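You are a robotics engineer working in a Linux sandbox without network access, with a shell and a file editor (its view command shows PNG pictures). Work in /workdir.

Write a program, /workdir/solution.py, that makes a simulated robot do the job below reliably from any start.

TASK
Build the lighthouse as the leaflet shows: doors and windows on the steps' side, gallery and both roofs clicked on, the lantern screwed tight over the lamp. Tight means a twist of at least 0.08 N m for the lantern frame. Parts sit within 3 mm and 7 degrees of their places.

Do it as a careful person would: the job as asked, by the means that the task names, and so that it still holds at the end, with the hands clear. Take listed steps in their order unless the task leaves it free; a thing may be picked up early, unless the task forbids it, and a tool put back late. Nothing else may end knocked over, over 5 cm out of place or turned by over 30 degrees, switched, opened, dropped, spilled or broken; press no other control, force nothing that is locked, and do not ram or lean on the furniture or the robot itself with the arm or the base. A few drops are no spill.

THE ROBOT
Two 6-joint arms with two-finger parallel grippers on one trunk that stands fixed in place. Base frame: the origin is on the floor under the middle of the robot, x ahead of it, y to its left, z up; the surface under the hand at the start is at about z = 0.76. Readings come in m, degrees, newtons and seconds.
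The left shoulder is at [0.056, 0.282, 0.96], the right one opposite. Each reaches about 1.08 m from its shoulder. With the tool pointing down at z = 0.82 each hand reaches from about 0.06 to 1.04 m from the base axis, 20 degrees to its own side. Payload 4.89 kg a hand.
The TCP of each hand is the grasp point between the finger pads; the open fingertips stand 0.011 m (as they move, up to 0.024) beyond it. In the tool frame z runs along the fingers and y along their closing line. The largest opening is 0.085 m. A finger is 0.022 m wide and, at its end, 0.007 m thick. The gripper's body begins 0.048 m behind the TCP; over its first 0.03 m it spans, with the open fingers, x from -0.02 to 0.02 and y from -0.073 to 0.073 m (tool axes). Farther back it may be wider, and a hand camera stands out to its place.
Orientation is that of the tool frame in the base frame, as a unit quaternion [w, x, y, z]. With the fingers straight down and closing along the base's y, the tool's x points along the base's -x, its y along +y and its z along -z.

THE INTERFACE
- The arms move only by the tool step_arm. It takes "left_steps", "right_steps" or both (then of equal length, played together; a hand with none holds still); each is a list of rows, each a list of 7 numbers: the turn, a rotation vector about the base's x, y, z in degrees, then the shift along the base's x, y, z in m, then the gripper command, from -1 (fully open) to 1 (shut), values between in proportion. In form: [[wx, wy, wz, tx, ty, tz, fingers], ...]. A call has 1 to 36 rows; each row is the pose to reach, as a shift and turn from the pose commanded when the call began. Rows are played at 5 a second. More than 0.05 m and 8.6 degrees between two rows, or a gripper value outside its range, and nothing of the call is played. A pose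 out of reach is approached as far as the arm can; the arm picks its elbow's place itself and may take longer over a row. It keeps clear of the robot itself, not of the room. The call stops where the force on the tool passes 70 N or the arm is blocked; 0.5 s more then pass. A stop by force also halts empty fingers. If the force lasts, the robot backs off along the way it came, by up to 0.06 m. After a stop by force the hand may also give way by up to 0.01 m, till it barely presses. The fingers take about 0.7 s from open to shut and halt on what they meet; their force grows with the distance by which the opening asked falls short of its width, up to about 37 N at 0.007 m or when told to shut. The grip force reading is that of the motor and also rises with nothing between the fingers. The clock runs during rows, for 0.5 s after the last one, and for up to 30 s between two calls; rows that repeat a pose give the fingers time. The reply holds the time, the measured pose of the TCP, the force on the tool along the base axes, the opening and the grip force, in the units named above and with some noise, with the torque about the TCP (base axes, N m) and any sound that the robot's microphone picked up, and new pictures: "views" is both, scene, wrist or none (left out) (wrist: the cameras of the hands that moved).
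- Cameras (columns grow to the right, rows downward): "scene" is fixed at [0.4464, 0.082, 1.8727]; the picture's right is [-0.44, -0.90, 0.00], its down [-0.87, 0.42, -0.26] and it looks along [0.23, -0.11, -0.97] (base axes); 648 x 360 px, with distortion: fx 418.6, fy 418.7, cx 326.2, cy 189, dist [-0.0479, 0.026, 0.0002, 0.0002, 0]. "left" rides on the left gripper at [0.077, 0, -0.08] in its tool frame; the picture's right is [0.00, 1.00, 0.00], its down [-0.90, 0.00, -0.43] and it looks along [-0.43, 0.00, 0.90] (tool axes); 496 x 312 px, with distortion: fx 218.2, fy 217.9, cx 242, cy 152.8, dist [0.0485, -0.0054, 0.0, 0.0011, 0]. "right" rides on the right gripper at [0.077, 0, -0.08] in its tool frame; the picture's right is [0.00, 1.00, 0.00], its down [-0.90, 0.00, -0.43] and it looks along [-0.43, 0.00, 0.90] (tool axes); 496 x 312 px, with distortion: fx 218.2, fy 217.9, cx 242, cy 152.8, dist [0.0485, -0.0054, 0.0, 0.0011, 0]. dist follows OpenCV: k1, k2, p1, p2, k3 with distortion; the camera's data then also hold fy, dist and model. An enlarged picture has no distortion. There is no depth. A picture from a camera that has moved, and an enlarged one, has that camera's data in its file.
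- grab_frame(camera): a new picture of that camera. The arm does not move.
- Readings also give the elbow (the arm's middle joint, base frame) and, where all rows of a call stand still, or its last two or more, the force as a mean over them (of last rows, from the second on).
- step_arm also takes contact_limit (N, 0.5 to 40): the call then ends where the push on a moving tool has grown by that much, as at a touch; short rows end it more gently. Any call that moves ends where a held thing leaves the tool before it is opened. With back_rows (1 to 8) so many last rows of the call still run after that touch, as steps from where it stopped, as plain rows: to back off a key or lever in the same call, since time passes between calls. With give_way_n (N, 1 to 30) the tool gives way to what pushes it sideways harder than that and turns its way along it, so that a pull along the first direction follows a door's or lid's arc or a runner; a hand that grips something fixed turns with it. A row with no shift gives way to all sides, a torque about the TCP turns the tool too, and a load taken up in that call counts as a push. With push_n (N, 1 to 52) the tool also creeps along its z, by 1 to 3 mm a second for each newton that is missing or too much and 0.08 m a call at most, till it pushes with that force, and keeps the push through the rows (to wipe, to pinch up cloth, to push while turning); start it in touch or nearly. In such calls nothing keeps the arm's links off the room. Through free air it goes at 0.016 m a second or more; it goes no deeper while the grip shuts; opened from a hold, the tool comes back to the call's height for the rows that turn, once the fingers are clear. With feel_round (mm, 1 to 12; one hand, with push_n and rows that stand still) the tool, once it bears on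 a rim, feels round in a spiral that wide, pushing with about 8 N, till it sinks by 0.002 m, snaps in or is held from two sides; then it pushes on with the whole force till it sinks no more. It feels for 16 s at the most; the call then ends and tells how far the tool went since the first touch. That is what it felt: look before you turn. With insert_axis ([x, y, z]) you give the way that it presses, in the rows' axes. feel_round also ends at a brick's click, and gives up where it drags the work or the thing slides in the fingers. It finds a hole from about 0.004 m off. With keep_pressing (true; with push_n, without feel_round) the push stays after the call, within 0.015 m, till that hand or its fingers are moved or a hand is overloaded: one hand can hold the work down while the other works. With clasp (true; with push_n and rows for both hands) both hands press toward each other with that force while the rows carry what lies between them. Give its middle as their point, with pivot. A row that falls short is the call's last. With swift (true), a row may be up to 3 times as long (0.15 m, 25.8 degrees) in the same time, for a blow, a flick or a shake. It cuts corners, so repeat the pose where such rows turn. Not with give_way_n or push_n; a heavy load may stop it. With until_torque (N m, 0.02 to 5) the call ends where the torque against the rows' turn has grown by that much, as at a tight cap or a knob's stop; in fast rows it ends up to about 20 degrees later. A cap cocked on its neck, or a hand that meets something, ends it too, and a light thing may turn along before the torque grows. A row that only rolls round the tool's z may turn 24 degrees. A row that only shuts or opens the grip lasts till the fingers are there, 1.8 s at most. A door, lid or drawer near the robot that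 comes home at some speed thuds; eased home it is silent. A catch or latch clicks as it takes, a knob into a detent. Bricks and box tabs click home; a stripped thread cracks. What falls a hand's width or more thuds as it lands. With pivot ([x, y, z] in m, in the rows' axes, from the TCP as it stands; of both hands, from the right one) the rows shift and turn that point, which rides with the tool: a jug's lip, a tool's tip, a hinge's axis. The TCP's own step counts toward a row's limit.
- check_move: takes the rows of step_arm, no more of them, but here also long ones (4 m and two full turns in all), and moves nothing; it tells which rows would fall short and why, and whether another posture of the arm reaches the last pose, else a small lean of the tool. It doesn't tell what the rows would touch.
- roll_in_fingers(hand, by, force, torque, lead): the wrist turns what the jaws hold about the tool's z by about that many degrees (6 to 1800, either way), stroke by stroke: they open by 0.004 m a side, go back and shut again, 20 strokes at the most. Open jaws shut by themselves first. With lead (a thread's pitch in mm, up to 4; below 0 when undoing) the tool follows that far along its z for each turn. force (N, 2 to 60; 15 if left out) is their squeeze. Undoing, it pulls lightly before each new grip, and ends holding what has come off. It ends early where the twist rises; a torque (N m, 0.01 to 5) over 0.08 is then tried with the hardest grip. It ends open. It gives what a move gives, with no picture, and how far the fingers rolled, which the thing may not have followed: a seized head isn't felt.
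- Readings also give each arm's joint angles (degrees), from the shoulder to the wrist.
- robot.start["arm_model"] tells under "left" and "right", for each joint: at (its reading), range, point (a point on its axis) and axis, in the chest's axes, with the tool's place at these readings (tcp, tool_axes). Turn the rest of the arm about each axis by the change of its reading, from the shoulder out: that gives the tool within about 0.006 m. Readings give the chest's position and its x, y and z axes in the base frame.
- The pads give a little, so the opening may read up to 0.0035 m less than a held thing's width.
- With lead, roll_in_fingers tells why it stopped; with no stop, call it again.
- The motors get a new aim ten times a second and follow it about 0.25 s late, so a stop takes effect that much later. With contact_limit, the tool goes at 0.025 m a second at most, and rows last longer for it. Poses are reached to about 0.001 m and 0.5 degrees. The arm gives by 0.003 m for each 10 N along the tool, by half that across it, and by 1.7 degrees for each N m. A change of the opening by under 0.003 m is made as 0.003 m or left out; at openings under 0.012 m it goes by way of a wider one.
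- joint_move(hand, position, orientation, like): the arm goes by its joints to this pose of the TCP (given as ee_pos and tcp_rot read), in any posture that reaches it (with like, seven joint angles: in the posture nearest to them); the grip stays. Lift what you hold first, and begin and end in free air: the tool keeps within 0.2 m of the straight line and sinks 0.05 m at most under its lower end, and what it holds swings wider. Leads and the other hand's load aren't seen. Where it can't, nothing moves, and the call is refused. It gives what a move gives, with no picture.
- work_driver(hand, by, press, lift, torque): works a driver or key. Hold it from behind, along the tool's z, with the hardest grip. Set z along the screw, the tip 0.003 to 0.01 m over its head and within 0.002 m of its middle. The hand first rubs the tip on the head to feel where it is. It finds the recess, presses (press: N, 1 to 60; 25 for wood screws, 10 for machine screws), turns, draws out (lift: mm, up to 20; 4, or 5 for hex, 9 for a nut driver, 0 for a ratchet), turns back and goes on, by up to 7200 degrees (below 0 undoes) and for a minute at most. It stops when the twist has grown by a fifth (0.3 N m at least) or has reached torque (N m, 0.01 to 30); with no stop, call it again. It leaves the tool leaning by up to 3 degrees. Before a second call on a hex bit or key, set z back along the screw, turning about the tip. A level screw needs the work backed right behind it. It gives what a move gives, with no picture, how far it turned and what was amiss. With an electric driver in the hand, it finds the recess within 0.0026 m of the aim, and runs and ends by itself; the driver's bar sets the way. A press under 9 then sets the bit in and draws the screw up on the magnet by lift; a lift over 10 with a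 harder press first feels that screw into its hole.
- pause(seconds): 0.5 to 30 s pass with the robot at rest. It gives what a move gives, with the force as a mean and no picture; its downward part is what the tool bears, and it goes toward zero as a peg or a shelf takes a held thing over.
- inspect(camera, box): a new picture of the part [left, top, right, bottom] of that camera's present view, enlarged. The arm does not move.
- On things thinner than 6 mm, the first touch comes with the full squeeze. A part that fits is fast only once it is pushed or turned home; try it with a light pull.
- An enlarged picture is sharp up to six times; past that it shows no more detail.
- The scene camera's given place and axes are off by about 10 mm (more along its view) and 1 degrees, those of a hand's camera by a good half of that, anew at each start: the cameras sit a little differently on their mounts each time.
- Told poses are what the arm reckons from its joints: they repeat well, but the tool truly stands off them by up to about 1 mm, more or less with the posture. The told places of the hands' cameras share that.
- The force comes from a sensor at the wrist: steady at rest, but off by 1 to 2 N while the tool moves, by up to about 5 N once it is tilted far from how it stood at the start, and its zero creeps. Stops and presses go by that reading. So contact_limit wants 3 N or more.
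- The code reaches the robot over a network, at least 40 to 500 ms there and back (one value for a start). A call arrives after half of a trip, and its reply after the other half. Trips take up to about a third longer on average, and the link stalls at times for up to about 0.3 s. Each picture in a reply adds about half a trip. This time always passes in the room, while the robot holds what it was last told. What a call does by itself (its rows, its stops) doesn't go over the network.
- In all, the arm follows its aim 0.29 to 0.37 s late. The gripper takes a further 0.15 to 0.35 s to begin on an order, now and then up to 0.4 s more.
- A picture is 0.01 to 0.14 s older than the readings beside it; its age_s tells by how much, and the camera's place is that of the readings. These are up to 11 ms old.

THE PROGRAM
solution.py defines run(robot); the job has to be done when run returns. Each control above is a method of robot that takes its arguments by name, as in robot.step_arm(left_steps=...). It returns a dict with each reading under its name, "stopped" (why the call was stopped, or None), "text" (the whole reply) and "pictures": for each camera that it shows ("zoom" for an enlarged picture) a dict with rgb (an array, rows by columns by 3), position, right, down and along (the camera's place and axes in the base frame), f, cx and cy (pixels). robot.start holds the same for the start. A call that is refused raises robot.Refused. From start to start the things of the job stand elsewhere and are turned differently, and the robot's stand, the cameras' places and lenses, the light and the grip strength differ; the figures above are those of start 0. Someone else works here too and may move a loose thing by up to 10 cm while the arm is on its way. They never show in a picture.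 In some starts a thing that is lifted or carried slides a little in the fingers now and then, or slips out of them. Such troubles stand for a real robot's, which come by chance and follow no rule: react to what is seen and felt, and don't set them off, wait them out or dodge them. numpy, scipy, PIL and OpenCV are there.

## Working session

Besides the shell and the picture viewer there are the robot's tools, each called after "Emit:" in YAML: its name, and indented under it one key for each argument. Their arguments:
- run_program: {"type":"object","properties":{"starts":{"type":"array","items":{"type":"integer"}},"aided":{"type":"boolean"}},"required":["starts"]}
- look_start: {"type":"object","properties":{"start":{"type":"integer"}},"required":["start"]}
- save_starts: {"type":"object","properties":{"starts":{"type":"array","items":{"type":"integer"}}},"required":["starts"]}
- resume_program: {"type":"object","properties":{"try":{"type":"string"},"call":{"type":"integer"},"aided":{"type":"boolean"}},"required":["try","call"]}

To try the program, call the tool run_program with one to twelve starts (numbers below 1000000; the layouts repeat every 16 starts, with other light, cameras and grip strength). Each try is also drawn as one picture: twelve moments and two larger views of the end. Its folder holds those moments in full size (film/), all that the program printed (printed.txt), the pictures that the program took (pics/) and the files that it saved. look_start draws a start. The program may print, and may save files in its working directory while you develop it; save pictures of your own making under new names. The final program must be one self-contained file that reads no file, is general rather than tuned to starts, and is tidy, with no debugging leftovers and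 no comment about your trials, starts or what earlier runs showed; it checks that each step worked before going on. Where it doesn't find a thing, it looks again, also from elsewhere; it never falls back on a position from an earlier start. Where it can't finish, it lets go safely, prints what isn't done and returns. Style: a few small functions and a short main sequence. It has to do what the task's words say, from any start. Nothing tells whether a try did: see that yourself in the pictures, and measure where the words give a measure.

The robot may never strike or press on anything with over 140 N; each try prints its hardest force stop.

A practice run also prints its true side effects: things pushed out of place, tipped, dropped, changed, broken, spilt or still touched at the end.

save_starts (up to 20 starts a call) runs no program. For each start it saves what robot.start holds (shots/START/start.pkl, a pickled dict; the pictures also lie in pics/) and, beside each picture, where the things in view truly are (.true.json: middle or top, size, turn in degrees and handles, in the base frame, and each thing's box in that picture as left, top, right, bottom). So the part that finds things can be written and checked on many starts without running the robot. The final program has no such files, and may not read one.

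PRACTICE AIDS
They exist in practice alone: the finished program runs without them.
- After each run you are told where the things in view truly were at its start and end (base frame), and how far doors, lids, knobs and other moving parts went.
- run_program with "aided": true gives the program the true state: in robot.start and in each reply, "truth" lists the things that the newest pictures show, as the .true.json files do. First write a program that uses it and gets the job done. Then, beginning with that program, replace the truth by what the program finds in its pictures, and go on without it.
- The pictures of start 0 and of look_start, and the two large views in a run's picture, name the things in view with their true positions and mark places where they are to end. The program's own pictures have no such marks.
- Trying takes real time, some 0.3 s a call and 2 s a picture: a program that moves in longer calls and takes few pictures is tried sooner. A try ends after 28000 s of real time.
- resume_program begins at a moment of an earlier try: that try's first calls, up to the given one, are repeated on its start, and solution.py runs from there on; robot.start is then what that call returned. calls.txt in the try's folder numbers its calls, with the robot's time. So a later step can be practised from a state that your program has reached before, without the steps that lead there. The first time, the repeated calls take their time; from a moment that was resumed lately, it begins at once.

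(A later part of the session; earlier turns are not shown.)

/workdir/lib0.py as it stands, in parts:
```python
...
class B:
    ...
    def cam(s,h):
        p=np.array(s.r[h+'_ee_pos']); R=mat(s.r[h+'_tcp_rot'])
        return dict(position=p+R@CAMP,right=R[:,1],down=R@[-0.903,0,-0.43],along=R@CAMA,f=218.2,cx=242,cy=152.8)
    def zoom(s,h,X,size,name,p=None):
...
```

```bash
cd /workdir; mkdir -p src; cat > src/a_geom.py <<'EOF'
import cv2
import numpy as np
from scipy import ndimage
from scipy.spatial.transform import Rotation

MM = 0.001
X, Y, Z = np.eye(3)


# ---------------------------------------------------------------- poses (4 x 4 matrices)

def pose(position=(0, 0, 0), axes=np.eye(3)):
    T = np.eye(4)
    T[:3, :3], T[:3, 3] = axes, position
    return T


def turn(axis, degrees):
    return pose(axes=Rotation.from_rotvec(np.radians(degrees) * np.asarray(axis)).as_matrix())


def apply(T, points):
    return points @ T[:3, :3].T + T[:3, 3]


def unit(v):
    return v / (np.linalg.norm(v, axis=-1, keepdims=True) + 1e-12)


def nudge(T, step, about):
    """T shifted by step[:3] and turned by the rotation vector step[3:] about a point."""
    R = Rotation.from_rotvec(step[3:]).as_matrix()
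    return pose(about + step[:3] - R @ about, R) @ T


def angle(u, v):
    return np.degrees(np.arccos(np.clip(unit(u) @ unit(v), -1, 1)))


inv = np.linalg.inv
DOWN = turn(Y, 180)
EOF
cat > src/b_shape.py <<'EOF'


# ---------------------------------------------------------------- shapes

PAINTS = "wnrkyspc"  # white, navy, red, black, yellow, stone, pale wood, cloth
SQUARE = np.array([[1, -1], [1, 1], [-1, 1], [-1, -1]])


def polygon(sides, phase=0.0):
    a = (np.arange(sides) + phase) * 2 * np.pi / sides
    return np.c_[np.cos(a), np.sin(a)]


def loft(outline, profile, paints, at=(0, 0, 0), twist=0):
    """A solid in mm: the outline scaled to each (rx, [ry,] z) of the profile, one paint a band."""
    rings = np.array([apply(turn(Z, twist * p[-1]), np.c_[outline * p[:-1], np.full(len(outline), p[-1])])
                      for p in profile])
    bands = [np.resize([PAINTS.index(c) for c in band], len(outline)) for band in paints]
    return (rings + at) * MM, np.resize(bands, (len(profile) - 1, len(outline)))


def post(outline, size, height, paint, at, chamfer=0):
    size = np.broadcast_to(size, 2)
    profile = [(0, 0), (*size, 0), (*size, height - chamfer), (*(size - chamfer), height), (0, height)]
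    return loft(outline, profile if chamfer else profile[:3] + profile[4:], paint, at)


class Shape:
    """The faces of some solids, with points spread over their faces and along their edges."""

    def __init__(self, solids):
        quads, paints, pairs, ends = [], [], [], []
        for rings, paint in solids:
            beside = np.roll(rings, -1, axis=1)
            face = sum(map(len, quads)) + np.arange(paint.size).reshape(paint.shape)
            quads.append(np.stack([rings[:-1], beside[:-1], beside[1:], rings[1:]], 2).reshape(-1, 4, 3))
            paints.append(paint.ravel())
            pairs += [np.stack([face, np.roll(face, 1, axis)], -1).reshape(-1, 2) for axis in (0, 1)]
            ends += [quads[-1][:, [0, 1]], quads[-1][:, [3, 0]]]
        quads, self.paint, pairs, self.ends = map(np.concatenate, (quads, paints, pairs, ends))
        area = np.cross(quads[:, 2] - quads[:, 0], quads[:, 3] - quads[:, 1]) / 2
        self.normal, area = unit(area), np.linalg.norm(area, axis=1)
        triangles = np.concatenate([quads[:, :3], quads[:, [0, 2, 3]]])
        self.triangles = triangles[np.linalg.norm(np.cross(*np.diff(triangles, axis=1).swapaxes(0, 1)), axis=1) > 1e-10]
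        self.corners = np.unique(quads.reshape(-1, 3).round(5), axis=0)
        self.middle = (self.corners.min(0) + self.corners.max(0)) / 2
        self.radius = np.linalg.norm(self.corners - self.middle, axis=1).max()
        self.spread_along_edges(pairs)
        self.spread_over_faces(quads, area)

    def spread_along_edges(self, pairs):
        along = self.ends[:, 1] - self.ends[:, 0]
        length = np.cumsum(np.linalg.norm(along, axis=1))
        place = np.arange(0.3 * MM, length[-1], self.radius / 28)
        self.edge = np.searchsorted(length, place)
        along, self.sides = along[self.edge], pairs[self.edge]
        self.share = 1 - (length[self.edge] - place) / np.linalg.norm(along, axis=1)
        self.edge_points = self.ends[self.edge, 0] + self.share[:, None] * along
        self.tangent = unit(along)
        normals, paints = self.normal[self.sides], self.paint[self.sides]
        self.crisp = ((normals[:, 0] * normals[:, 1]).sum(1) < 0.85) | (paints[:, 0] != paints[:, 1])

    def spread_over_faces(self, quads, area, count=2000):
        rng = np.random.default_rng(0)
        self.face = rng.permutation(np.searchsorted(np.cumsum(area), (np.arange(count) + 0.5) / count * area.sum()))
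        q = quads[self.face]
        low, high = (np.linalg.norm(q[:, i] - q[:, j], axis=1, keepdims=True) for i, j in ((0, 1), (3, 2)))
        u, v = rng.random((2, count, 1))
        v = v * (low + high) / (low + np.sqrt(low ** 2 + v * (high ** 2 - low ** 2)))
        self.skin = (1 - v) * ((1 - u) * q[:, 0] + u * q[:, 1]) + v * ((1 - u) * q[:, 3] + u * q[:, 2])
        self.area = area.sum()


def hidden(points, triangles):
    """Which points lie behind a triangle, seen from the origin."""
    facing = triangles[np.linalg.det(triangles) < -1e-13]
    weights = (inv(facing.swapaxes(1, 2)).astype(np.float32) @ points.T.astype(np.float32))
    behind = weights.sum(1) > 1 + 0.8 * MM / np.linalg.norm(points, axis=1)
    return ((weights.min(1) > 0) & behind).any(0)
EOF
cat > dims.py <<'EOF'
# parametric models for dimension fitting (dev only)
exec(open('src/a_geom.py').read()); exec(open('src/b_shape.py').read())
ROUND=polygon(36)
def opening(x,y,z,w,h,frame,b=1.3,t=1.0):
    return [post(SQUARE,(w,1.5),h,frame,(x,y+1.5,z)), post(SQUARE,(w-b,.5),h-2*b,'n',(x,y+.3,z+b))]
def sock(s,paint,x=0): return post(SQUARE,s,.2,paint,(x,0,-.05))
def drum(p,rnd):
    H=p['H']; zs=np.linspace(0,H,9)
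    prof=[(0,0)]+[(p['r0']+(p['r1']-p['r0'])*z/H,z) for z in zs]+[(0,H)]
    out=apply(turn(Z,p['ph']),np.c_[ROUND,np.zeros(36)])[:,:2]
    return [loft(out,prof,['w']+['n'*9+'w'*9]*8+['w'],twist=p['tw']),
      post(ROUND if rnd else SQUARE,p['ps'],p['pH'],'p',(0,0,H),p['pc']), sock(p['so'],'w')]+opening(0,-p['wy'],p['wz'],p['ww'],p['wh'],'r',p['wb'])
def plinth(p):
    O=polygon(8,.5)/np.cos(np.pi/8); r=p['r']
    return [loft(O,[(0,0),(r,0),(r,p['h1']),(r,p['H']),(0,p['H'])],'rrww'),post(SQUARE,p['ps'],p['pH'],'p',(0,0,p['H']),p['pc']),sock(p['so'],'r')]+opening(0,-p['wy'],p['wz'],p['ww'],p['wh'],'w',p['wb'])
def cottage(p):
    return [post(SQUARE,(p['a'],p['b']),p['H'],'w',(0,0,0)),post(SQUARE,p['ps'],p['pH'],'p',(0,0,p['H']),p['pc']),sock(p['so'],'w',p['sx']),sock(p['so'],'w',-p['sx'])]+opening(p['dx'],-p['wy'],p['dz'],p['dw'],p['dh'],'w',p['wb'])+opening(p['wx'],-p['wy'],p['wz'],p['ww'],p['wh'],'r',p['wb'])
def roof(p):
    a,b=p['a'],p['b']
    return [loft(SQUARE,[(0,0),(a,b,0),(a,b,p['h1']),(a,0.01,p['H'])],'r')]
def ring(r0,r1,z0,z1,paint): return loft(ROUND,[(r0,z0),(r1,z0),(r1,z1),(r0,z1),(r0,z0)],paint)
def gallery(p):
    R=p['R']
    return [loft(ROUND,[(0,8),(p['so'],8),(p['so'],0),(p['r0'],0),(R,p['h1']),(R,p['h2']),(p['ci'],p['h2']),(p['ci'],p['h2']-5),(0,p['h2']-5)],'wwwwkkkk'),
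       ring(p['ci'],p['co'],p['h2'],p['ch'],'y'), ring(p['rr']-p['rt'],p['rr']+p['rt'],p['rz']-p['rt'],p['rz']+p['rt'],'k')]
def lamp(p):
    r,H,c=p['r'],p['H'],p['c']
    return [loft(polygon(24),[(0,0),(r-c,0),(r,c),(r,H-c),(r-c,H),(p['f0'],H),(p['f1'],p['z1']),(p['f2'],p['z2']),(0.5,p['top']),(0,p['top'])],'y')]
def frame(p):
    return [ring(p['bi'],p['bo'],0,p['bh'],'r'),ring(p['ti'],p['to'],p['tz'],p['H'],'r')]+[post(polygon(8),p['br'],p['tz']-p['bh'],'r',(*(p['bR']*c),p['bh'])) for c in polygon(6)]
def cap(p):
    R=p['R']
    return [loft(ROUND,[(0,p['d']),(p['ri'],p['d']),(p['ri'],0),(R,0),(R,p['h1']),(p['r2'],p['h2']),(p['r3'],p['h3']),(p['r4'],p['h4']),(0.5,p['H']),(0,p['H'])],'k')]
def rock(p):
    c=polygon(48); out=np.sign(c)*np.abs(c)**p['e']; H=p['H']
    return [loft(out,[(0,0),(p['a'],p['b'],0),(p['a1'],p['b1'],p['h1']),(p['a2'],p['b2'],H),(0,H)],'s'),
      post(SQUARE,p['ps'],p['pH'],'p',(p['tx'],p['ty'],H),p['pc']),
      post(polygon(16),p['rr'],p['rH'],'p',(p['cx']-p['sx'],p['cy'],H),p['rc']),post(polygon(16),p['rr'],p['rH'],'p',(p['cx']+p['sx'],p['cy'],H),p['rc']),
      post(SQUARE,(p['sw'],p['sl']),p['sh'],'w',(p['stx'],p['sty'],0)), post(SQUARE,(p['sw'],p['sl2']),p['sh2'],'w',(p['stx'],p['sty2'],0))]
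D=dict(H=52,ps=8,pH=12,pc=2.5,so=8.5,wz=20,ww=6,wh=16,wb=1.3,tw=2.0,ph=0)
M={'wide_tower_drum':(lambda p:drum(p,0),dict(D,r0=26.5,r1=23,wy=26.3)),
'middle_tower_drum':(lambda p:drum(p,0),dict(D,r0=23,r1=20,wy=23)),
'narrow_tower_drum':(lambda p:drum(p,1),dict(D,r0=20,r1=17,wy=20,ps=7,pH=10,pc=2)),
'brick_plinth':(plinth,dict(r=28,h1=26,H=30,ps=8,pH=12,pc=2.5,so=8.5,wy=29,wz=1,ww=7,wh=22,wb=1.5)),
'cottage':(cottage,dict(a=28,b=20,H=30,ps=6,pH=8,pc=2,so=4.5,sx=13,wy=21,dx=-12,dz=1,dw=6,dh=20,wb=1.3,wx=11,wz=11,ww=7,wh=13)),
'cottage_roof':(roof,dict(a=31,b=24,h1=7,H=25)),
'gallery':(gallery,dict(R=27.5,so=7.5,r0=17,h1=10,h2=18,ci=8.5,co=11.5,ch=24,rr=26.5,rt=.7,rz=25.5)),
'little_lamp':(lamp,dict(r=8,H=24,c=1,f0=3,f1=5,z1=28,f2=4.5,z2=31,top=37)),
'lantern_frame':(frame,dict(bi=12,bo=15.5,bh=7,ti=11.5,to=15.5,tz=32,H=36,br=1.1,bR=14)),
'pointed_lantern_roof':(cap,dict(R=20.5,d=7,ri=17,h1=9,r2=5,h2=23,r3=2.5,h3=26.5,r4=4.5,h4=30,H=36)),
'rock':(rock,dict(e=.8,H=24,a=100,b=64,a1=99,b1=63,h1=18,a2=94,b2=58,ps=8,pH=12,pc=2.5,tx=-40,ty=0,rr=4,rH=10,rc=1.5,cx=45,cy=0,sx=13,sw=11,sl=14,sh=24.5,stx=-40,sty=-47,sl2=5,sh2=12,sty2=-63)),
}
EOF
cat > src/c_see.py <<'EOF'


# ---------------------------------------------------------------- pictures

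COLOURS = [("w", 200, 195, 185), ("w", 150, 140, 125), ("w", 250, 250, 245), ("n", 28, 30, 85), ("n", 45, 60, 90), ("r", 190, 35, 30), ("r", 170, 55, 40),
           ("r", 110, 20, 18), ("k", 35, 32, 30), ("k", 65, 58, 52), ("y", 205, 150, 20), ("y", 240, 220, 120), ("s", 135, 128, 115),
           ("p", 215, 180, 122), ("p", 150, 115, 72), ("c", 22, 80, 150), ("c", 10, 42, 85)]


def colour_features(rgb):
    log = np.log(np.asarray(rgb, np.float32) + 12)
    return np.stack([(log[..., 0] - log[..., 1]) / 0.08, (log[..., 2] - log[..., 1]) / 0.10, log.mean(-1) / 0.3], -1)


def paint_shares(rgb):
    """For each paint, how likely each pixel is to show it."""
    features = colour_features(rgb)
    shares = np.zeros((len(PAINTS), *rgb.shape[:2]), np.float32)
    for paint, *colour in COLOURS:
        shares[PAINTS.index(paint)] += (1 + ((features - colour_features(colour)) ** 2).sum(-1) / 4) ** -3
    return shares / shares.sum(0)


class Shot:
    """A picture without distortion. mount, shared by a camera's shots, corrects its told place."""

    def __init__(self, picture, mount, screens=np.zeros((0, 3, 3))):
        rgb = picture["rgb"]
        self.f, self.centre = picture["f"], np.array([picture["cx"], picture["cy"]])
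        if "dist" in picture:
            K = np.array([[self.f, 0, self.centre[0]], [0, picture["fy"], self.centre[1]], [0, 0, 1]])
            rgb = cv2.undistort(rgb, K, np.array(picture["dist"]), None, np.where(K == picture["fy"], self.f, K))
        self.rgb, self.mount, self.screens = rgb, mount, screens
        axes = np.column_stack([picture[k] for k in ("right", "down", "along")])
        self.told = pose(picture["position"], Rotation.from_matrix(axes).as_matrix())
        self.smooth = cv2.GaussianBlur(rgb.astype(np.float32), (0, 0), 0.8)
        self.shares = paint_shares(self.smooth)

    @property
    def camera(self):
        return self.told @ self.mount

    def pixels(self, points):
        """Where points, given in the camera's frame, appear."""
        return points[..., :2] / np.maximum(points[..., 2:], 0.01) * self.f + self.centre

    def inside(self, pixels, margin=0):
        return ((pixels >= margin) & (pixels <= np.array(self.rgb.shape[1::-1]) - 1 - margin)).all(-1)

    def sees(self, points, shape, T):
        """Which points (camera frame) of a shape at T (camera frame) are in plain view."""
        triangles = np.concatenate([apply(T, shape.triangles), apply(inv(self.camera), self.screens)])
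        return self.inside(self.pixels(points), 3) & ~hidden(points, triangles)

    def share(self, paint, pixels):
        u, v = (np.clip(pixels[..., i] + 0.5, 0, self.rgb.shape[1 - i] - 1).astype(int) for i in (0, 1))
        return self.shares[paint, v, u]


# ---------------------------------------------------------------- fitting a shape to pictures

def visible_edges(shot, shape, T):
    """Edge points in view: index, place and direction across in the picture, paints before and after."""
    T = inv(shot.camera) @ T
    points = apply(T, shape.edge_points)
    front = np.einsum("nsk,nk->ns", shape.normal[shape.sides] @ T[:3, :3].T, unit(points)) < 0
    index = np.flatnonzero((front[:, 0] != front[:, 1]) | (front[:, 0] & shape.crisp))
    index = index[shot.sees(points[index], shape, T)]
    pixels = shot.pixels(points[index])
    along = unit(shot.pixels(points[index] + 0.1 * MM * shape.tangent[index] @ T[:3, :3].T) - pixels)
    paints = np.where(front[index], shape.paint[shape.sides[index]], -1)
    paints = np.where(front[index, :1] & front[index, 1:], paints, np.where(front[index, :1], paints, paints))
    return index, pixels, along[:, ::-1] * (-1, 1), paints


def match_edges(shot, shape, T, reach):
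    """Looks across each visible edge, as far as reach (m), for the edge in the picture."""
    index, pixels, across, paints = visible_edges(shot, shape, T)
    if not len(index):
        return index, pixels, across, np.zeros(0)
    span = max(reach * shot.f / np.linalg.norm(apply(T, shape.middle) - shot.camera[:3, 3]), 2)
    steps = np.arange(-int(span) - 2, int(span) + 3)
    line = pixels[:, None] + steps[:, None] * across[:, None]
    colour = np.sqrt(sum(cv2.remap(shot.smooth, (line + side * across[:, None, ::-1] * (-1, 1)).astype(np.float32), None,
                                   cv2.INTER_LINEAR, borderMode=cv2.BORDER_REPLICATE) for side in (-1.5, 0, 1.5)) / 3 + 10)
    slope = np.linalg.norm(colour[:, 2:] - colour[:, :-2], axis=2)
    before, here, after = slope[:, :-2], slope[:, 1:-1], slope[:, 2:]
    score = (here >= before) * (here > after) * here ** 2 / (here ** 2 + 0.35 ** 2)
    for side, shift in ((0, -2.5), (1, 2.5)):
        share = shot.share(paints[:, side, None], line[:, 2:-2] + shift * across[:, None])
        score *= np.where(paints[:, side, None] < 0, 1, 0.3 + 0.7 * np.minimum(2.5 * share, 1))
    rows, best = np.arange(len(index)), (score * np.exp(-(steps[2:-2] / span) ** 2) * here ** 0.25).argmax(1)
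    before, here, after = before[rows, best], here[rows, best], after[rows, best]
    offset = steps[2:-2][best] + np.clip((after - before) / (4 * here - 2 * before - 2 * after + 1e-6), -0.5, 0.5)
    return index, pixels + offset[:, None] * across, across, score[rows, best]


def edge_errors(shot, shape, T, match):
    """How far matched edges lie off (m) and how that changes with the shape's and the camera's pose."""
    index, found, across, _ = match
    world = apply(T, shape.edge_points[index])
    points = apply(inv(shot.camera), world)
    error = ((shot.pixels(points) - found) * across).sum(1) * points[:, 2] / shot.f
    push = np.c_[across, -(across * points[:, :2]).sum(1) / points[:, 2]]
    push_world = push @ shot.camera[:3, :3].T
    return error, np.c_[push_world, np.cross(world - apply(T, shape.middle), push_world), -push, -np.cross(points, push)]
EOF
cat > dev.py <<'EOF'
import pickle,sys,json
exec(open('dims.py').read()); exec(open('src/c_see.py').read())
from PIL import Image
np.set_printoptions(precision=2,suppress=True,linewidth=200)
def draw(shot,items,reach=1*MM,scale=1):
    im=cv2.resize(shot.rgb,None,fx=scale,fy=scale,interpolation=cv2.INTER_CUBIC)
    for shape,T in items:
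        idx,pix,ac,pa=visible_edges(shot,shape,T)
        for p in pix: 
            q=tuple(np.round((p+.5)*scale-.5).astype(int)); cv2.circle(im,q,0 if scale==1 else 1,(0,255,0),-1)
    return im
def montage(ims,out,cols=3):
    h=max(i.shape[0] for i in ims);w=max(i.shape[1] for i in ims)
    W=np.zeros((h*((len(ims)+cols-1)//cols),w*cols,3),np.uint8)
    for k,i in enumerate(ims): W[(k//cols)*h:(k//cols)*h+i.shape[0],(k%cols)*w:(k%cols)*w+i.shape[1]]=i
    Image.fromarray(W).save(out)
TR={t['name'].replace(' ','_').replace('lighthouse_rock','rock'):t for t in json.load(open('shots/0/pics/000_scene.true.json'))['things']}
def truepose(n): t=TR[n]; return pose([*t['centre'][:2],t['foot_top_z'][0]])@turn(Z,t['yaw'])
EOF
cat > t1.py <<'EOF'
exec(open('dev.py').read())
L=pickle.load(open('runs/005_start0/log.pkl','rb'))
f,p=M['rock']; S=Shape(f(p)); print(len(S.edge_points),len(S.triangles))
montage([draw(Shot(e['pic'],np.eye(4)),[(S,truepose('rock'))]) for e in L if 'rock' in e['name']][::2],'v/a.png')
EOF
time python3 t1.py
```

```text
3445 536
real	0m2.587s
user	0m2.436s
sys	0m0.194s
```

View /workdir/v/a.png

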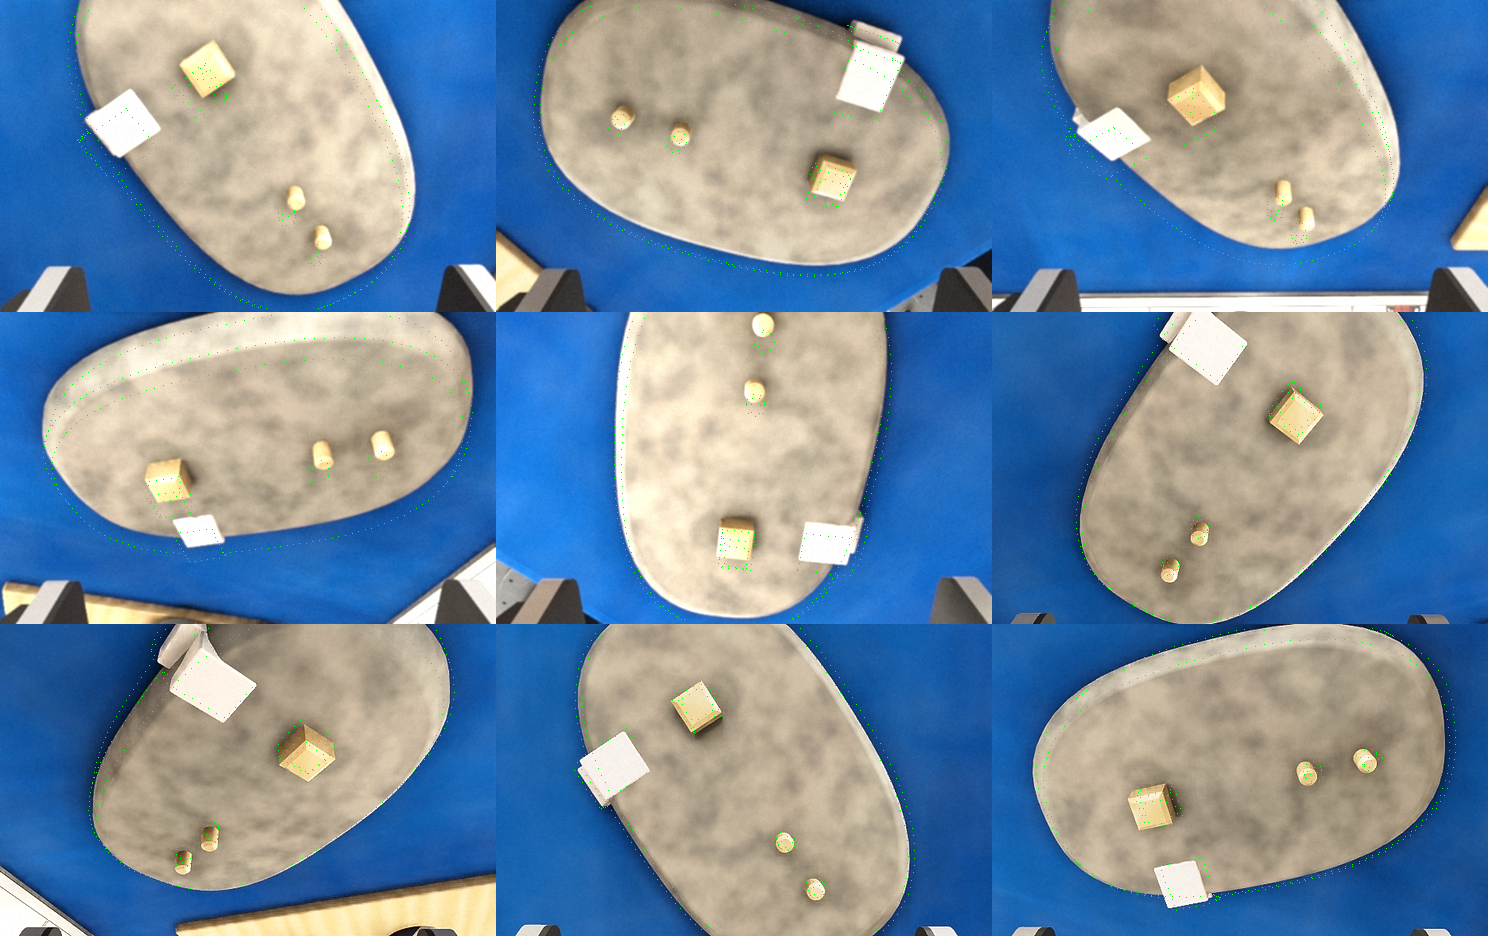

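```bash
cd /workdir; sed -i '/paints = np.where(front\[index, :1\]/d' src/c_see.py; cat > ba.py <<'EOF'
exec(open('dev.py').read())
import os
def load(run,pat):
    return [(run,e['hand'],e['name'],e['pic']) for e in pickle.load(open(f'runs/{run}/log.pkl','rb')) if pat(e['name'])]
def single(shot,S,T,reaches):
    for reach in reaches:
        m=match_edges(shot,S,T,reach*MM)
        for it in range(3):
            e,J=edge_errors(shot,S,T,m); J=J[:,:6]; w=m[3]/(1+(e/(reach*MM*.4))**2)
            H=J.T@(J*w[:,None])+np.diag([.05]*3+[.05*S.radius**2]*3)
            T=nudge(T,-np.linalg.solve(H,J.T@(w*e)),apply(T,S.middle))
    return T
def fitdims(name,shots,Ts,free,reaches=(2,1.5,1,1,.7,.7,.5,.5),tie=None,prior=0.3):
    """each shot has its own pose (tied softly), shared dims"""
    f,p=M[name]; p0=dict(p)
    for reach in reaches:
        S=Shape(f(p)); dP=[]
        for k in free:
            h=0.01; S2=Shape(f(dict(p,**{k:p[k]+h}))); d=(S2.ends-S.ends)[S.edge]/h
            dP.append(d[:,0]+S.share[:,None]*(d[:,1]-d[:,0]))
        dP=np.array(dP); n=len(free); N=len(shots)
        H=np.zeros((n+6*N,)*2); g=np.zeros(n+6*N); rms=[]
        for i,(s,T) in enumerate(zip(shots,Ts)):
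            m=match_edges(s,S,T,reach*MM); e,J=edge_errors(s,S,T,m); w=m[3]/(1+(e/(reach*MM*.35))**2)
            Jp=np.einsum('pnk,nk->np',dP[:,m[0]]@T[:3,:3].T,J[:,:3])
            A=np.c_[Jp,J[:,:6]]; ix=np.r_[0:n,n+6*i:n+6*i+6]
            H[np.ix_(ix,ix)]+=A.T@(A*w[:,None]); g[ix]+=A.T@(w*e)
            jx=ix[n:]; W=np.array([.1]*3+[.1*S.radius**2]*3)
            H[jx,jx]+=W
            if tie is not None and tie[i] is not None:
                W=np.array([2]*3+[2*(0.4*MM/np.radians(.2))**2]*3)
                d=np.r_[apply(T,S.middle)-apply(tie[i],S.middle),Rotation.from_matrix(T[:3,:3]@tie[i][:3,:3].T).as_rotvec()]
                H[jx,jx]+=W; g[jx]+=W*d
            rms.append((np.median(np.abs(e))/MM,(m[3]*np.exp(-(e/.4/MM)**2)).mean()))
        sc=np.array([{'e':30,'tw':15,'ph':.3}.get(k,1) for k in free])*MM
        H[range(n),range(n)]+=prior*sc**2*3
        d=-np.linalg.solve(H,g)
        for k,x in zip(free,d): p[k]+=x
        for i in range(N): Ts[i]=nudge(Ts[i],d[n+6*i:n+6*i+6],apply(Ts[i],S.middle))
    print(name,{k:round(float(v),2) for k,v in p.items()}); print(np.array(rms).T)
    return Shape(f(p))
def calib(shots,S,Ts,T):
    ms=[match_edges(s,S,t,.7*MM) for s,t in zip(shots,Ts)]; mount=shots[0].mount
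    for it in range(12):
        H=np.zeros((12,12));g=np.zeros(12); r=[]
        for s,m in zip(shots,ms):
            e,J=edge_errors(s,S,T,m); w=m[3]/(1+(e/(max(8-it*1.5,.5)*MM))**2); H+=J.T@(J*w[:,None]); g+=J.T@(w*e); r.append(np.median(abs(e))/MM)
        d=-np.linalg.solve(H+1e-9*np.eye(12),g); T=nudge(T,d[:6],apply(T,S.middle)); mount[:]=mount@nudge(np.eye(4),d[6:],np.zeros(3))
    print('mount',mount[:3,3]/MM,Rotation.from_matrix(mount[:3,:3]).as_rotvec(degrees=True),'rock',T[:3,3]/MM,Rotation.from_matrix(T[:3,:3]).as_euler('xyz',degrees=True),np.array(r))
    return T
if os.path.exists('dims.pkl'):
    for k,p in pickle.load(open('dims.pkl','rb')).items(): M[k][1].update(p)
def save(): pickle.dump({k:v[1] for k,v in M.items()},open('dims.pkl','wb'))
EOF
cat > t1.py <<'EOF'
exec(open('ba.py').read())
data=load('005_start0',lambda n:'rock' in n)+load('005_start16',lambda n:'rock' in n)
mounts={(r,h):np.eye(4) for r,h,_,_ in data}
shots=[Shot(p,mounts[r,h]) for r,h,_,p in data]
f,p=M['rock']; S=Shape(f(p))
Ts=[single(s,S,truepose('rock'),(12,8,6,4,3,2)) for s in shots]
free=[k for k in p if k not in ('ty','tx','H','stx')]
S=fitdims('rock',shots,Ts,free,(3,3,2,2,1.5,1,1))
for key in mounts:
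    ix=[i for i,d in enumerate(data) if d[:2]==key]
    rel=[inv(shots[i].camera)@Ts[i] for i in ix]
    T=calib([shots[i] for i in ix],S,[Ts[i] for i in ix],truepose('rock'))
    for i,r in zip(ix,rel): Ts[i]=shots[i].camera@r
montage([draw(s,[(S,T)]) for s,T in zip(shots,Ts)][1::4],'v/a.png')
pickle.dump(mounts,open('mounts.pkl','wb')); save()
EOF
time python3 t1.py
```

```text
rock {'e': 0.78, 'H': 24.0, 'a': 102.15, 'b': 62.46, 'a1': 98.52, 'b1': 61.87, 'h1': 16.2, 'a2': 91.09, 'b2': 56.36, 'ps': 8.1, 'pH': 12.15, 'pc': 2.05, 'tx': -40.0, 'ty': 0.0, 'rr': 4.07, 'rH': 9.43, 'rc': -0.08, 'cx': 45.54, 'cy': 0.52, 'sx': 13.07, 'sw': 11.11, 'sl': 12.73, 'sh': 24.9, 'stx': -40.0, 'sty': -46.67, 'sl2': 4.36, 'sh2': 12.28, 'sty2': -62.18}
[[0.15 0.18 0.17 0.2  0.22 0.15 0.26 0.39 0.23 0.16 0.18 0.19 0.24 0.24 0.15 0.4  0.24 0.17 0.17 0.17 0.18 0.22 0.25 0.17 0.43 0.27 0.17 0.15 0.18 0.18 0.22 0.23 0.14 0.26 0.31 0.17]
 [0.4  0.38 0.43 0.41 0.39 0.44 0.34 0.32 0.36 0.45 0.47 0.45 0.45 0.45 0.51 0.28 0.41 0.48 0.5  0.49 0.46 0.48 0.46 0.53 0.34 0.45 0.52 0.54 0.51 0.49 0.52 0.53 0.58 0.41 0.45 0.53]]
mount [-4.87  6.78  1.2 ] [-0.07  0.74 -0.01] rock [699.5   64.4  760.43] [ 0.4   0.03 33.15] [0.18 0.22 0.23 0.19 0.28 0.17 0.26 0.38 0.26]
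mount [ 2.16 -1.75 -0.93] [ 0.16  0.02 -0.26] rock [699.99  64.38 759.28] [ 0.48 -0.09 32.96] [0.23 0.24 0.23 0.25 0.2  0.19 0.26 0.31 0.26]
mount [ 2.91 -3.1   0.91] [ 0.13  0.29 -0.12] rock [700.4   64.5  760.83] [ 0.46 -0.09 32.79] [0.22 0.19 0.25 0.22 0.25 0.17 0.29 0.34 0.2 ]
mount [0.82 0.67 1.01] [-0.08  0.49  0.86] rock [699.33  64.81 759.31] [ 0.53 -0.03 32.59] [0.22 0.26 0.23 0.21 0.25 0.2  0.26 0.33 0.3 ]
real	0m5.839s
user	0m5.705s
sys	0m0.320s
```

View /workdir/v/a.png

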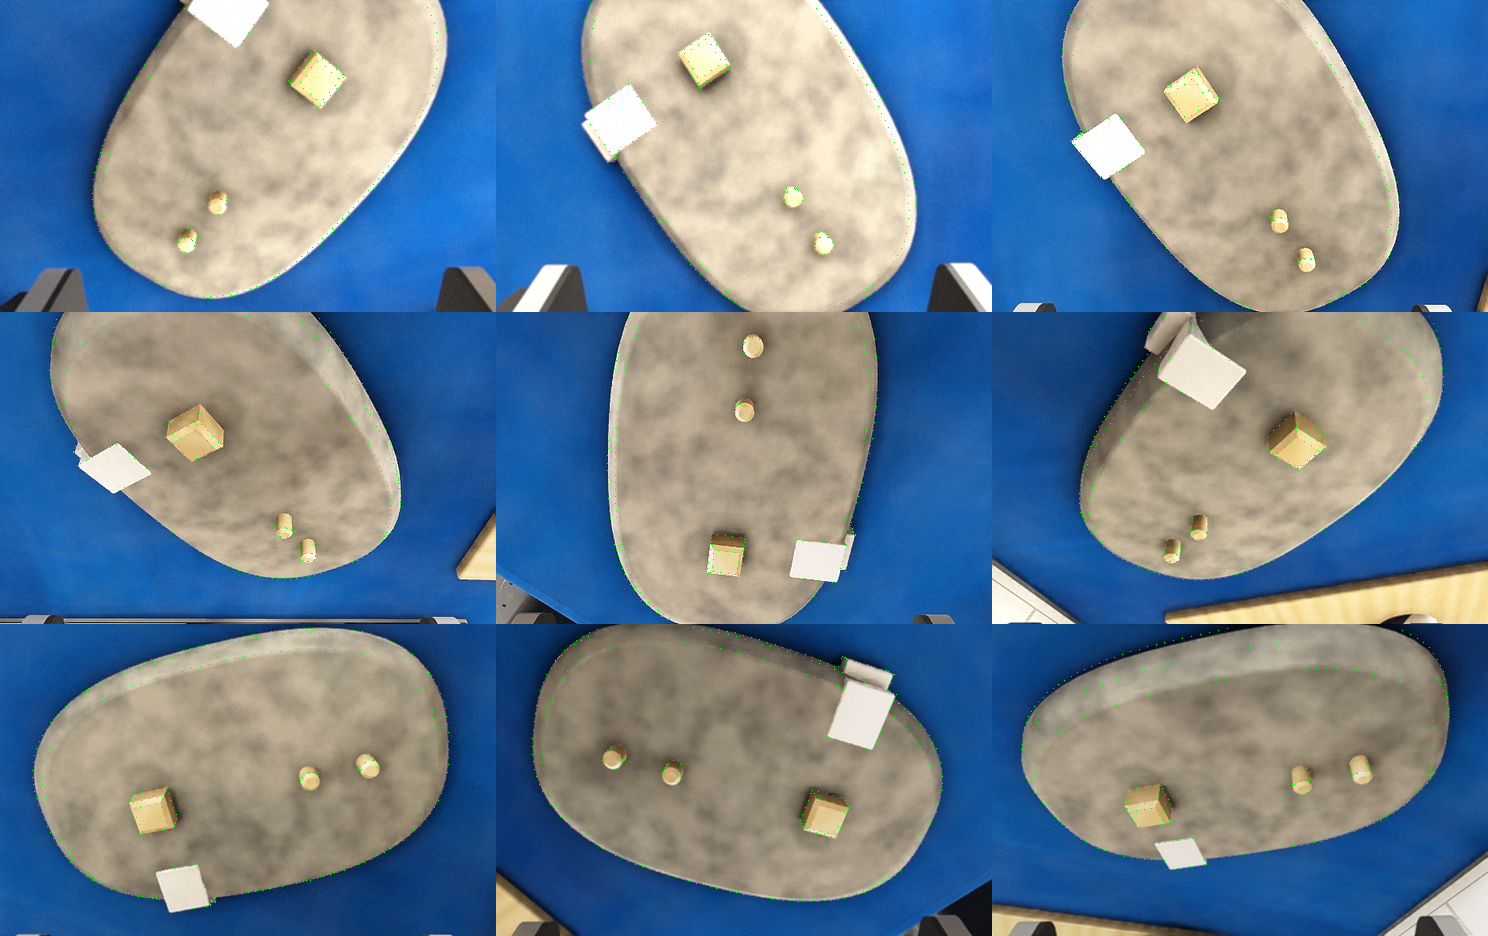

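```bash
cd /workdir; cat >> ba.py <<'EOF'
def joint(name,data,mounts,free,reaches,freemount=False,T0=None,prior=0.3,upright=True,pre=None):
    """one pose per (run,hand), small per-view shift"""
    f,p=M[name]; shots=[Shot(d[3],mounts[d[:2]],*(d[4:])) for d in data]
    keys=sorted({d[:2] for d in data}); S=Shape(f(p))
    TT={k:(T0 if T0 is not None else truepose(name)).copy() for k in keys}
    off=np.zeros((len(data),3))
    for step,reach in enumerate(reaches):
        S=Shape(f(p)); dP=[]; fr=free if reach<=2 else []
        for k in fr:
            h=0.01; S2=Shape(f(dict(p,**{k:p[k]+h}))); d=(S2.ends-S.ends)[S.edge]/h
            dP.append(d[:,0]+S.share[:,None]*(d[:,1]-d[:,0]))
        dP=np.array(dP).reshape(len(fr),len(S.edge),3); n=len(fr); N=len(shots); K=len(keys)
        H=np.zeros((n+12*K+3*N,)*2); g=np.zeros(len(H)); rms=[]; Ts=[]
        for i,(s,d) in enumerate(zip(shots,data)):
            T=pose(off[i])@TT[d[:2]]; k=keys.index(d[:2]); Ts.append(T)
            m=match_edges(s,S,T,reach*MM); e,J=edge_errors(s,S,T,m); w=m[3]/(1+(e/(reach*MM*.35))**2)
            Jp=np.einsum('pnk,nk->np',dP[:,m[0]]@T[:3,:3].T,J[:,:3])
            A=np.c_[Jp,J,J[:,:3]]; ix=np.r_[0:n,n+12*k:n+12*k+12,n+12*K+3*i:n+12*K+3*i+3]
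            H[np.ix_(ix,ix)]+=A.T@(A*w[:,None]); g[ix]+=A.T@(w*e)
            jx=ix[-3:]; H[jx,jx]+=20; g[jx]+=20*off[i]
            rms.append((np.median(np.abs(e))/MM,(m[3]*np.exp(-(e/.4/MM)**2)).mean()))
        for k,key in enumerate(keys):
            jx=np.arange(n+12*k,n+12*k+12); H[jx,jx]+=np.r_[[.05]*3,[.05*S.radius**2]*3,[1e-6 if freemount else 1e9]*6]
            if upright:
                r=np.cross(Z,TT[key][:3,2]); H[jx[3:5],jx[3:5]]+=1e3; g[jx[3:5]]+=1e3*r[:2]
        sc=np.array([{'e':30,'tw':15,'ph':.3}.get(k,1) for k in fr])*MM
        H[range(n),range(n)]+=prior*sc**2*3
        d=-np.linalg.solve(H,g)
        for k,x in zip(fr,d): p[k]+=x
        for k,key in enumerate(keys):
            x=d[n+12*k:n+12*k+12]; TT[key]=nudge(TT[key],x[:6],apply(TT[key],S.middle)); mounts[key][:]=mounts[key]@nudge(np.eye(4),x[6:],np.zeros(3))
        off+=d[n+12*K:].reshape(-1,3)
    print(name,{k:round(float(v),2) for k,v in p.items()}); print('  med',np.array(rms).mean(0),'off',off.std(0)/MM)
    for k in keys: print('  ',k,TT[k][:3,3]/MM,Rotation.from_matrix(TT[k][:3,:3]).as_euler('xyz',degrees=True),*((mounts[k][:3,3]/MM,Rotation.from_matrix(mounts[k][:3,:3]).as_rotvec(degrees=True)) if freemount else ()))
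    return Shape(f(p)),shots,Ts
EOF
python3 - <<'EOF'
import re
s=open('/workdir/dims.py').read()
s=s.replace("loft(out,[(0,0),(p['a'],p['b'],0),(p['a1'],p['b1'],p['h1']),(p['a2'],p['b2'],H),(0,H)],'s')","loft(out,[(0,0),(p['a0'],p['b0'],0),(p['a'],p['b'],p['h0']),(p['a1'],p['b1'],p['h1']),(p['a2'],p['b2'],H),(0,H)],'s')")
s=s.replace("dict(e=.8,H=24,","dict(a0=99,b0=61,h0=5,e=.8,H=24,")
open('/workdir/dims.py','w').write(s)
EOF
cat > t1.py <<'EOF'
exec(open('ba.py').read())
mounts=pickle.load(open('mounts.pkl','rb'))
data=load('005_start0',lambda n:'rock' in n)+load('005_start16',lambda n:'rock' in n)+load('003_start0',lambda n:'rock' in n)
for h in ('left','right'): mounts['003_start0',h]=mounts['006_start0',h]=mounts['005_start0',h]
data=[('005_start0',)+d[1:] if d[0]=='003_start0' else d for d in data]
f,p=M['rock']; p.update(a=100,b=62,rc=1.5,rH=10)
free=[k for k in p if k not in ('H',)]
S,shots,Ts=joint('rock',data,mounts,free,(4,3,2,2,1.5,1.5,1,1,1,.7,.7,.7),True,T0=pose([.7,.0645,.76])@turn(Z,33))
montage([draw(s,[(S,T)],scale=1.5) for s,T in zip(shots,Ts)][-2:]+[draw(shots[i],[(S,Ts[i])],scale=1.5) for i in (12,15)],'v/a.png',2)
pickle.dump(mounts,open('mounts.pkl','wb')); save()
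EOF
time python3 t1.py
```

```text
rock {'a0': 99.45, 'b0': 59.73, 'h0': 6.11, 'e': 0.77, 'H': 24.0, 'a': 100.45, 'b': 62.87, 'a1': 97.97, 'b1': 61.36, 'h1': 16.52, 'a2': 90.25, 'b2': 56.2, 'ps': 8.07, 'pH': 12.16, 'pc': 2.04, 'tx': -40.01, 'ty': -0.02, 'rr': 4.06, 'rH': 11.14, 'rc': 1.58, 'cx': 45.13, 'cy': 0.02, 'sx': 13.02, 'sw': 11.06, 'sl': 12.66, 'sh': 24.62, 'stx': -40.19, 'sty': -46.55, 'sl2': 4.24, 'sh2': 11.75, 'sty2': -61.95}
  med [0.14 0.5 ] off [0.06 0.07 0.06]
   ('005_start0', 'left') [700.08  64.52 759.04] [ 0.    0.   33.18] [ 2.21 -1.75  0.19] [ 0.21  0.01 -0.29]
   ('005_start0', 'right') [699.61  64.52 760.23] [ 0.   0.  33.2] [-4.5   6.01  2.19] [-0.2   0.63  0.14]
   ('005_start16', 'left') [699.43  64.94 759.14] [ 0.    0.   32.91] [0.58 0.61 2.02] [-0.05  0.56  0.78]
   ('005_start16', 'right') [700.52  64.63 760.53] [ 0.    0.   33.02] [ 2.89 -3.12  2.11] [ 0.18  0.3  -0.16]
real	0m8.558s
user	0m8.300s
sys	0m0.432s
```

View /workdir/v/a.png

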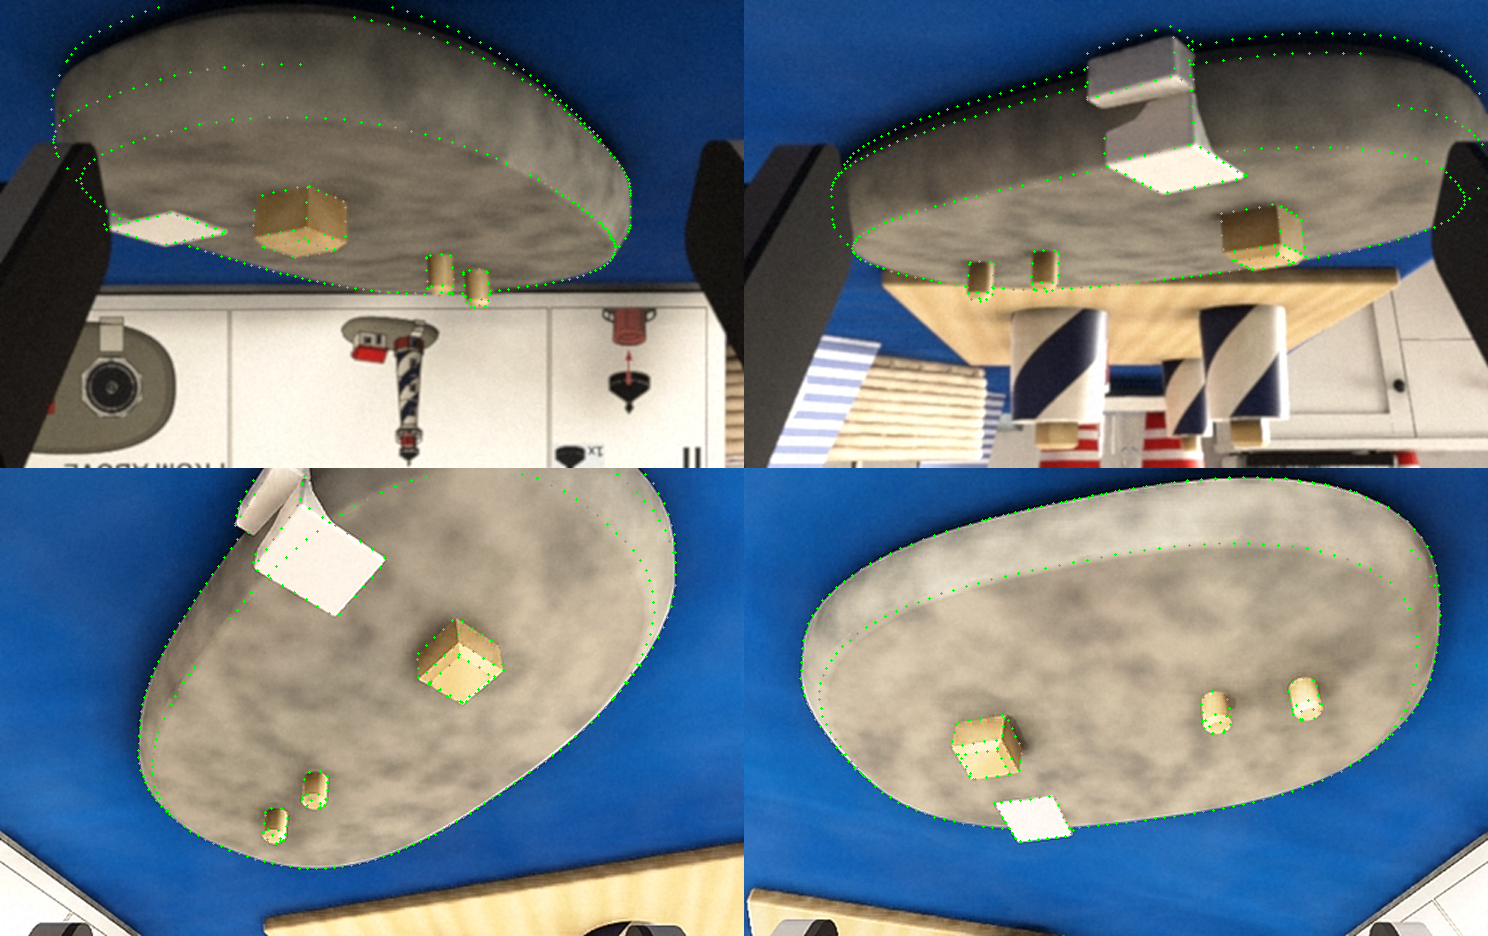

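```bash
cd /workdir; cat > t2.py <<'EOF'
exec(open('ba.py').read())
mounts=pickle.load(open('mounts.pkl','rb'))
def getdata(name):
    pat=lambda n:n in (name+'0',name+'1') or n[:-2].endswith('t_'+name)
    data=load('005_start0',pat)+load('005_start16',pat)+load('003_start0',pat)
    data=[('005_start0',)+d[1:] if d[0]=='003_start0' else d for d in data]
    return data
if __name__=='__main__':
  ims=[]
  for name in sys.argv[1:]:
    data=getdata(name); f,p=M[name]
    if 'drum' in name and not p.get('init'):
        best=[]
        S=Shape(f(p)); shots=[Shot(d[3],mounts[d[:2]]) for d in data]; T=truepose(name)
        for tw in np.arange(-4,4.1,.5):
          for ph in range(0,180,15):
            S=Shape(f(dict(p,tw=tw,ph=ph))); sc=0
            for s in shots:
                Tc=inv(s.camera)@T; P=apply(Tc,S.skin); w=np.maximum(-(S.normal[S.face]@Tc[:3,:3].T*unit(P)).sum(1),0)
                sc+=(w*s.share(S.paint[S.face],s.pixels(P))*(S.paint[S.face]==1)).sum()
            best.append((sc,tw,ph))
        print(sorted(best)[-3:]); _,p['tw'],p['ph']=max(best); p['init']=1
    free=[k for k in p if k not in ('init','so','sx','d','ri')]
    S,shots,Ts=joint(name,data,mounts,free,(4,3,2,2,2,1.5,1.5,1,1,1,.7,.7,.7,.5,.5))
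    ims+=[draw(shots[i],[(S,Ts[i])]) for i in (1,2,-1)]
  montage(ims,'v/a.png',3); save()
EOF
time python3 t2.py wide_tower_drum middle_tower_drum narrow_tower_drum brick_plinth
```

```text
[(np.float64(169.47069725576708), np.float64(2.5), 105), (np.float64(171.83150617053275), np.float64(3.5), 75), (np.float64(172.03706877396334), np.float64(3.0), 90)]
wide_tower_drum {'H': 51.9, 'ps': 8.04, 'pH': 12.01, 'pc': 2.03, 'so': 8.5, 'wz': 17.07, 'ww': 6.13, 'wh': 17.46, 'wb': 1.5, 'tw': 2.75, 'ph': 91.47, 'r0': 26.63, 'r1': 23.38, 'wy': 25.88, 'init': 1.0}
  med [0.07 0.57] off [0.08 0.14 0.1 ]
   ('005_start0', 'left') [734.33 285.09 768.63] [  -0.      0.   -121.25]
   ('005_start16', 'left') [733.97 285.08 768.92] [  -0.      0.   -121.52]
[(np.float64(277.9149055580483), np.float64(1.5), 75), (np.float64(280.61490176257064), np.float64(2.0), 75), (np.float64(281.15994481658953), np.float64(2.5), 60)]
middle_tower_drum {'H': 52.06, 'ps': 8.05, 'pH': 11.97, 'pc': 2.05, 'so': 8.5, 'wz': 19.58, 'ww': 5.93, 'wh': 15.14, 'wb': 0.81, 'tw': 2.78, 'ph': 54.4, 'r0': 23.34, 'r1': 20.03, 'wy': 22.76, 'init': 1.0}
  med [0.06 0.55] off [0.06 0.11 0.04]
   ('005_start0', 'left') [637.12 277.57 768.47] [  -0.     -0.   -159.52]
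   ('005_start16', 'left') [636.8  277.63 768.39] [  -0.     -0.   -159.52]
[(np.float64(286.4028009084463), np.float64(2.0), 30), (np.float64(289.0988710074171), np.float64(2.5), 30), (np.float64(297.37236852333126), np.float64(3.0), 15)]
narrow_tower_drum {'H': 52.07, 'ps': 7.0, 'pH': 10.0, 'pc': 2.03, 'so': 8.5, 'wz': 17.34, 'ww': 6.22, 'wh': 17.22, 'wb': 1.71, 'tw': 2.76, 'ph': 18.5, 'r0': 20.07, 'r1': 16.77, 'wy': 19.69, 'init': 1.0}
  med [0.07 0.57] off [0.07 0.09 0.07]
   ('005_start0', 'left') [647.36 496.46 768.26] [  -0.     -0.   -101.59]
   ('005_start16', 'left') [647.56 496.4  768.18] [  -0.    -0.  -101.7]
brick_plinth {'r': 28.31, 'h1': 24.84, 'H': 30.06, 'ps': 8.06, 'pH': 11.99, 'pc': 2.04, 'so': 8.5, 'wy': 29.46, 'wz': 1.42, 'ww': 6.97, 'wh': 21.26, 'wb': 1.5}
  med [0.04 0.69] off [0.06 0.11 0.03]
   ('005_start0', 'left') [738.84 389.12 768.35] [ -0.    0.  -65.3]
   ('005_start16', 'left') [738.59 388.96 768.33] [ -0.     0.   -65.56]
real	0m14.619s
user	0m14.543s
sys	0m0.260s
```

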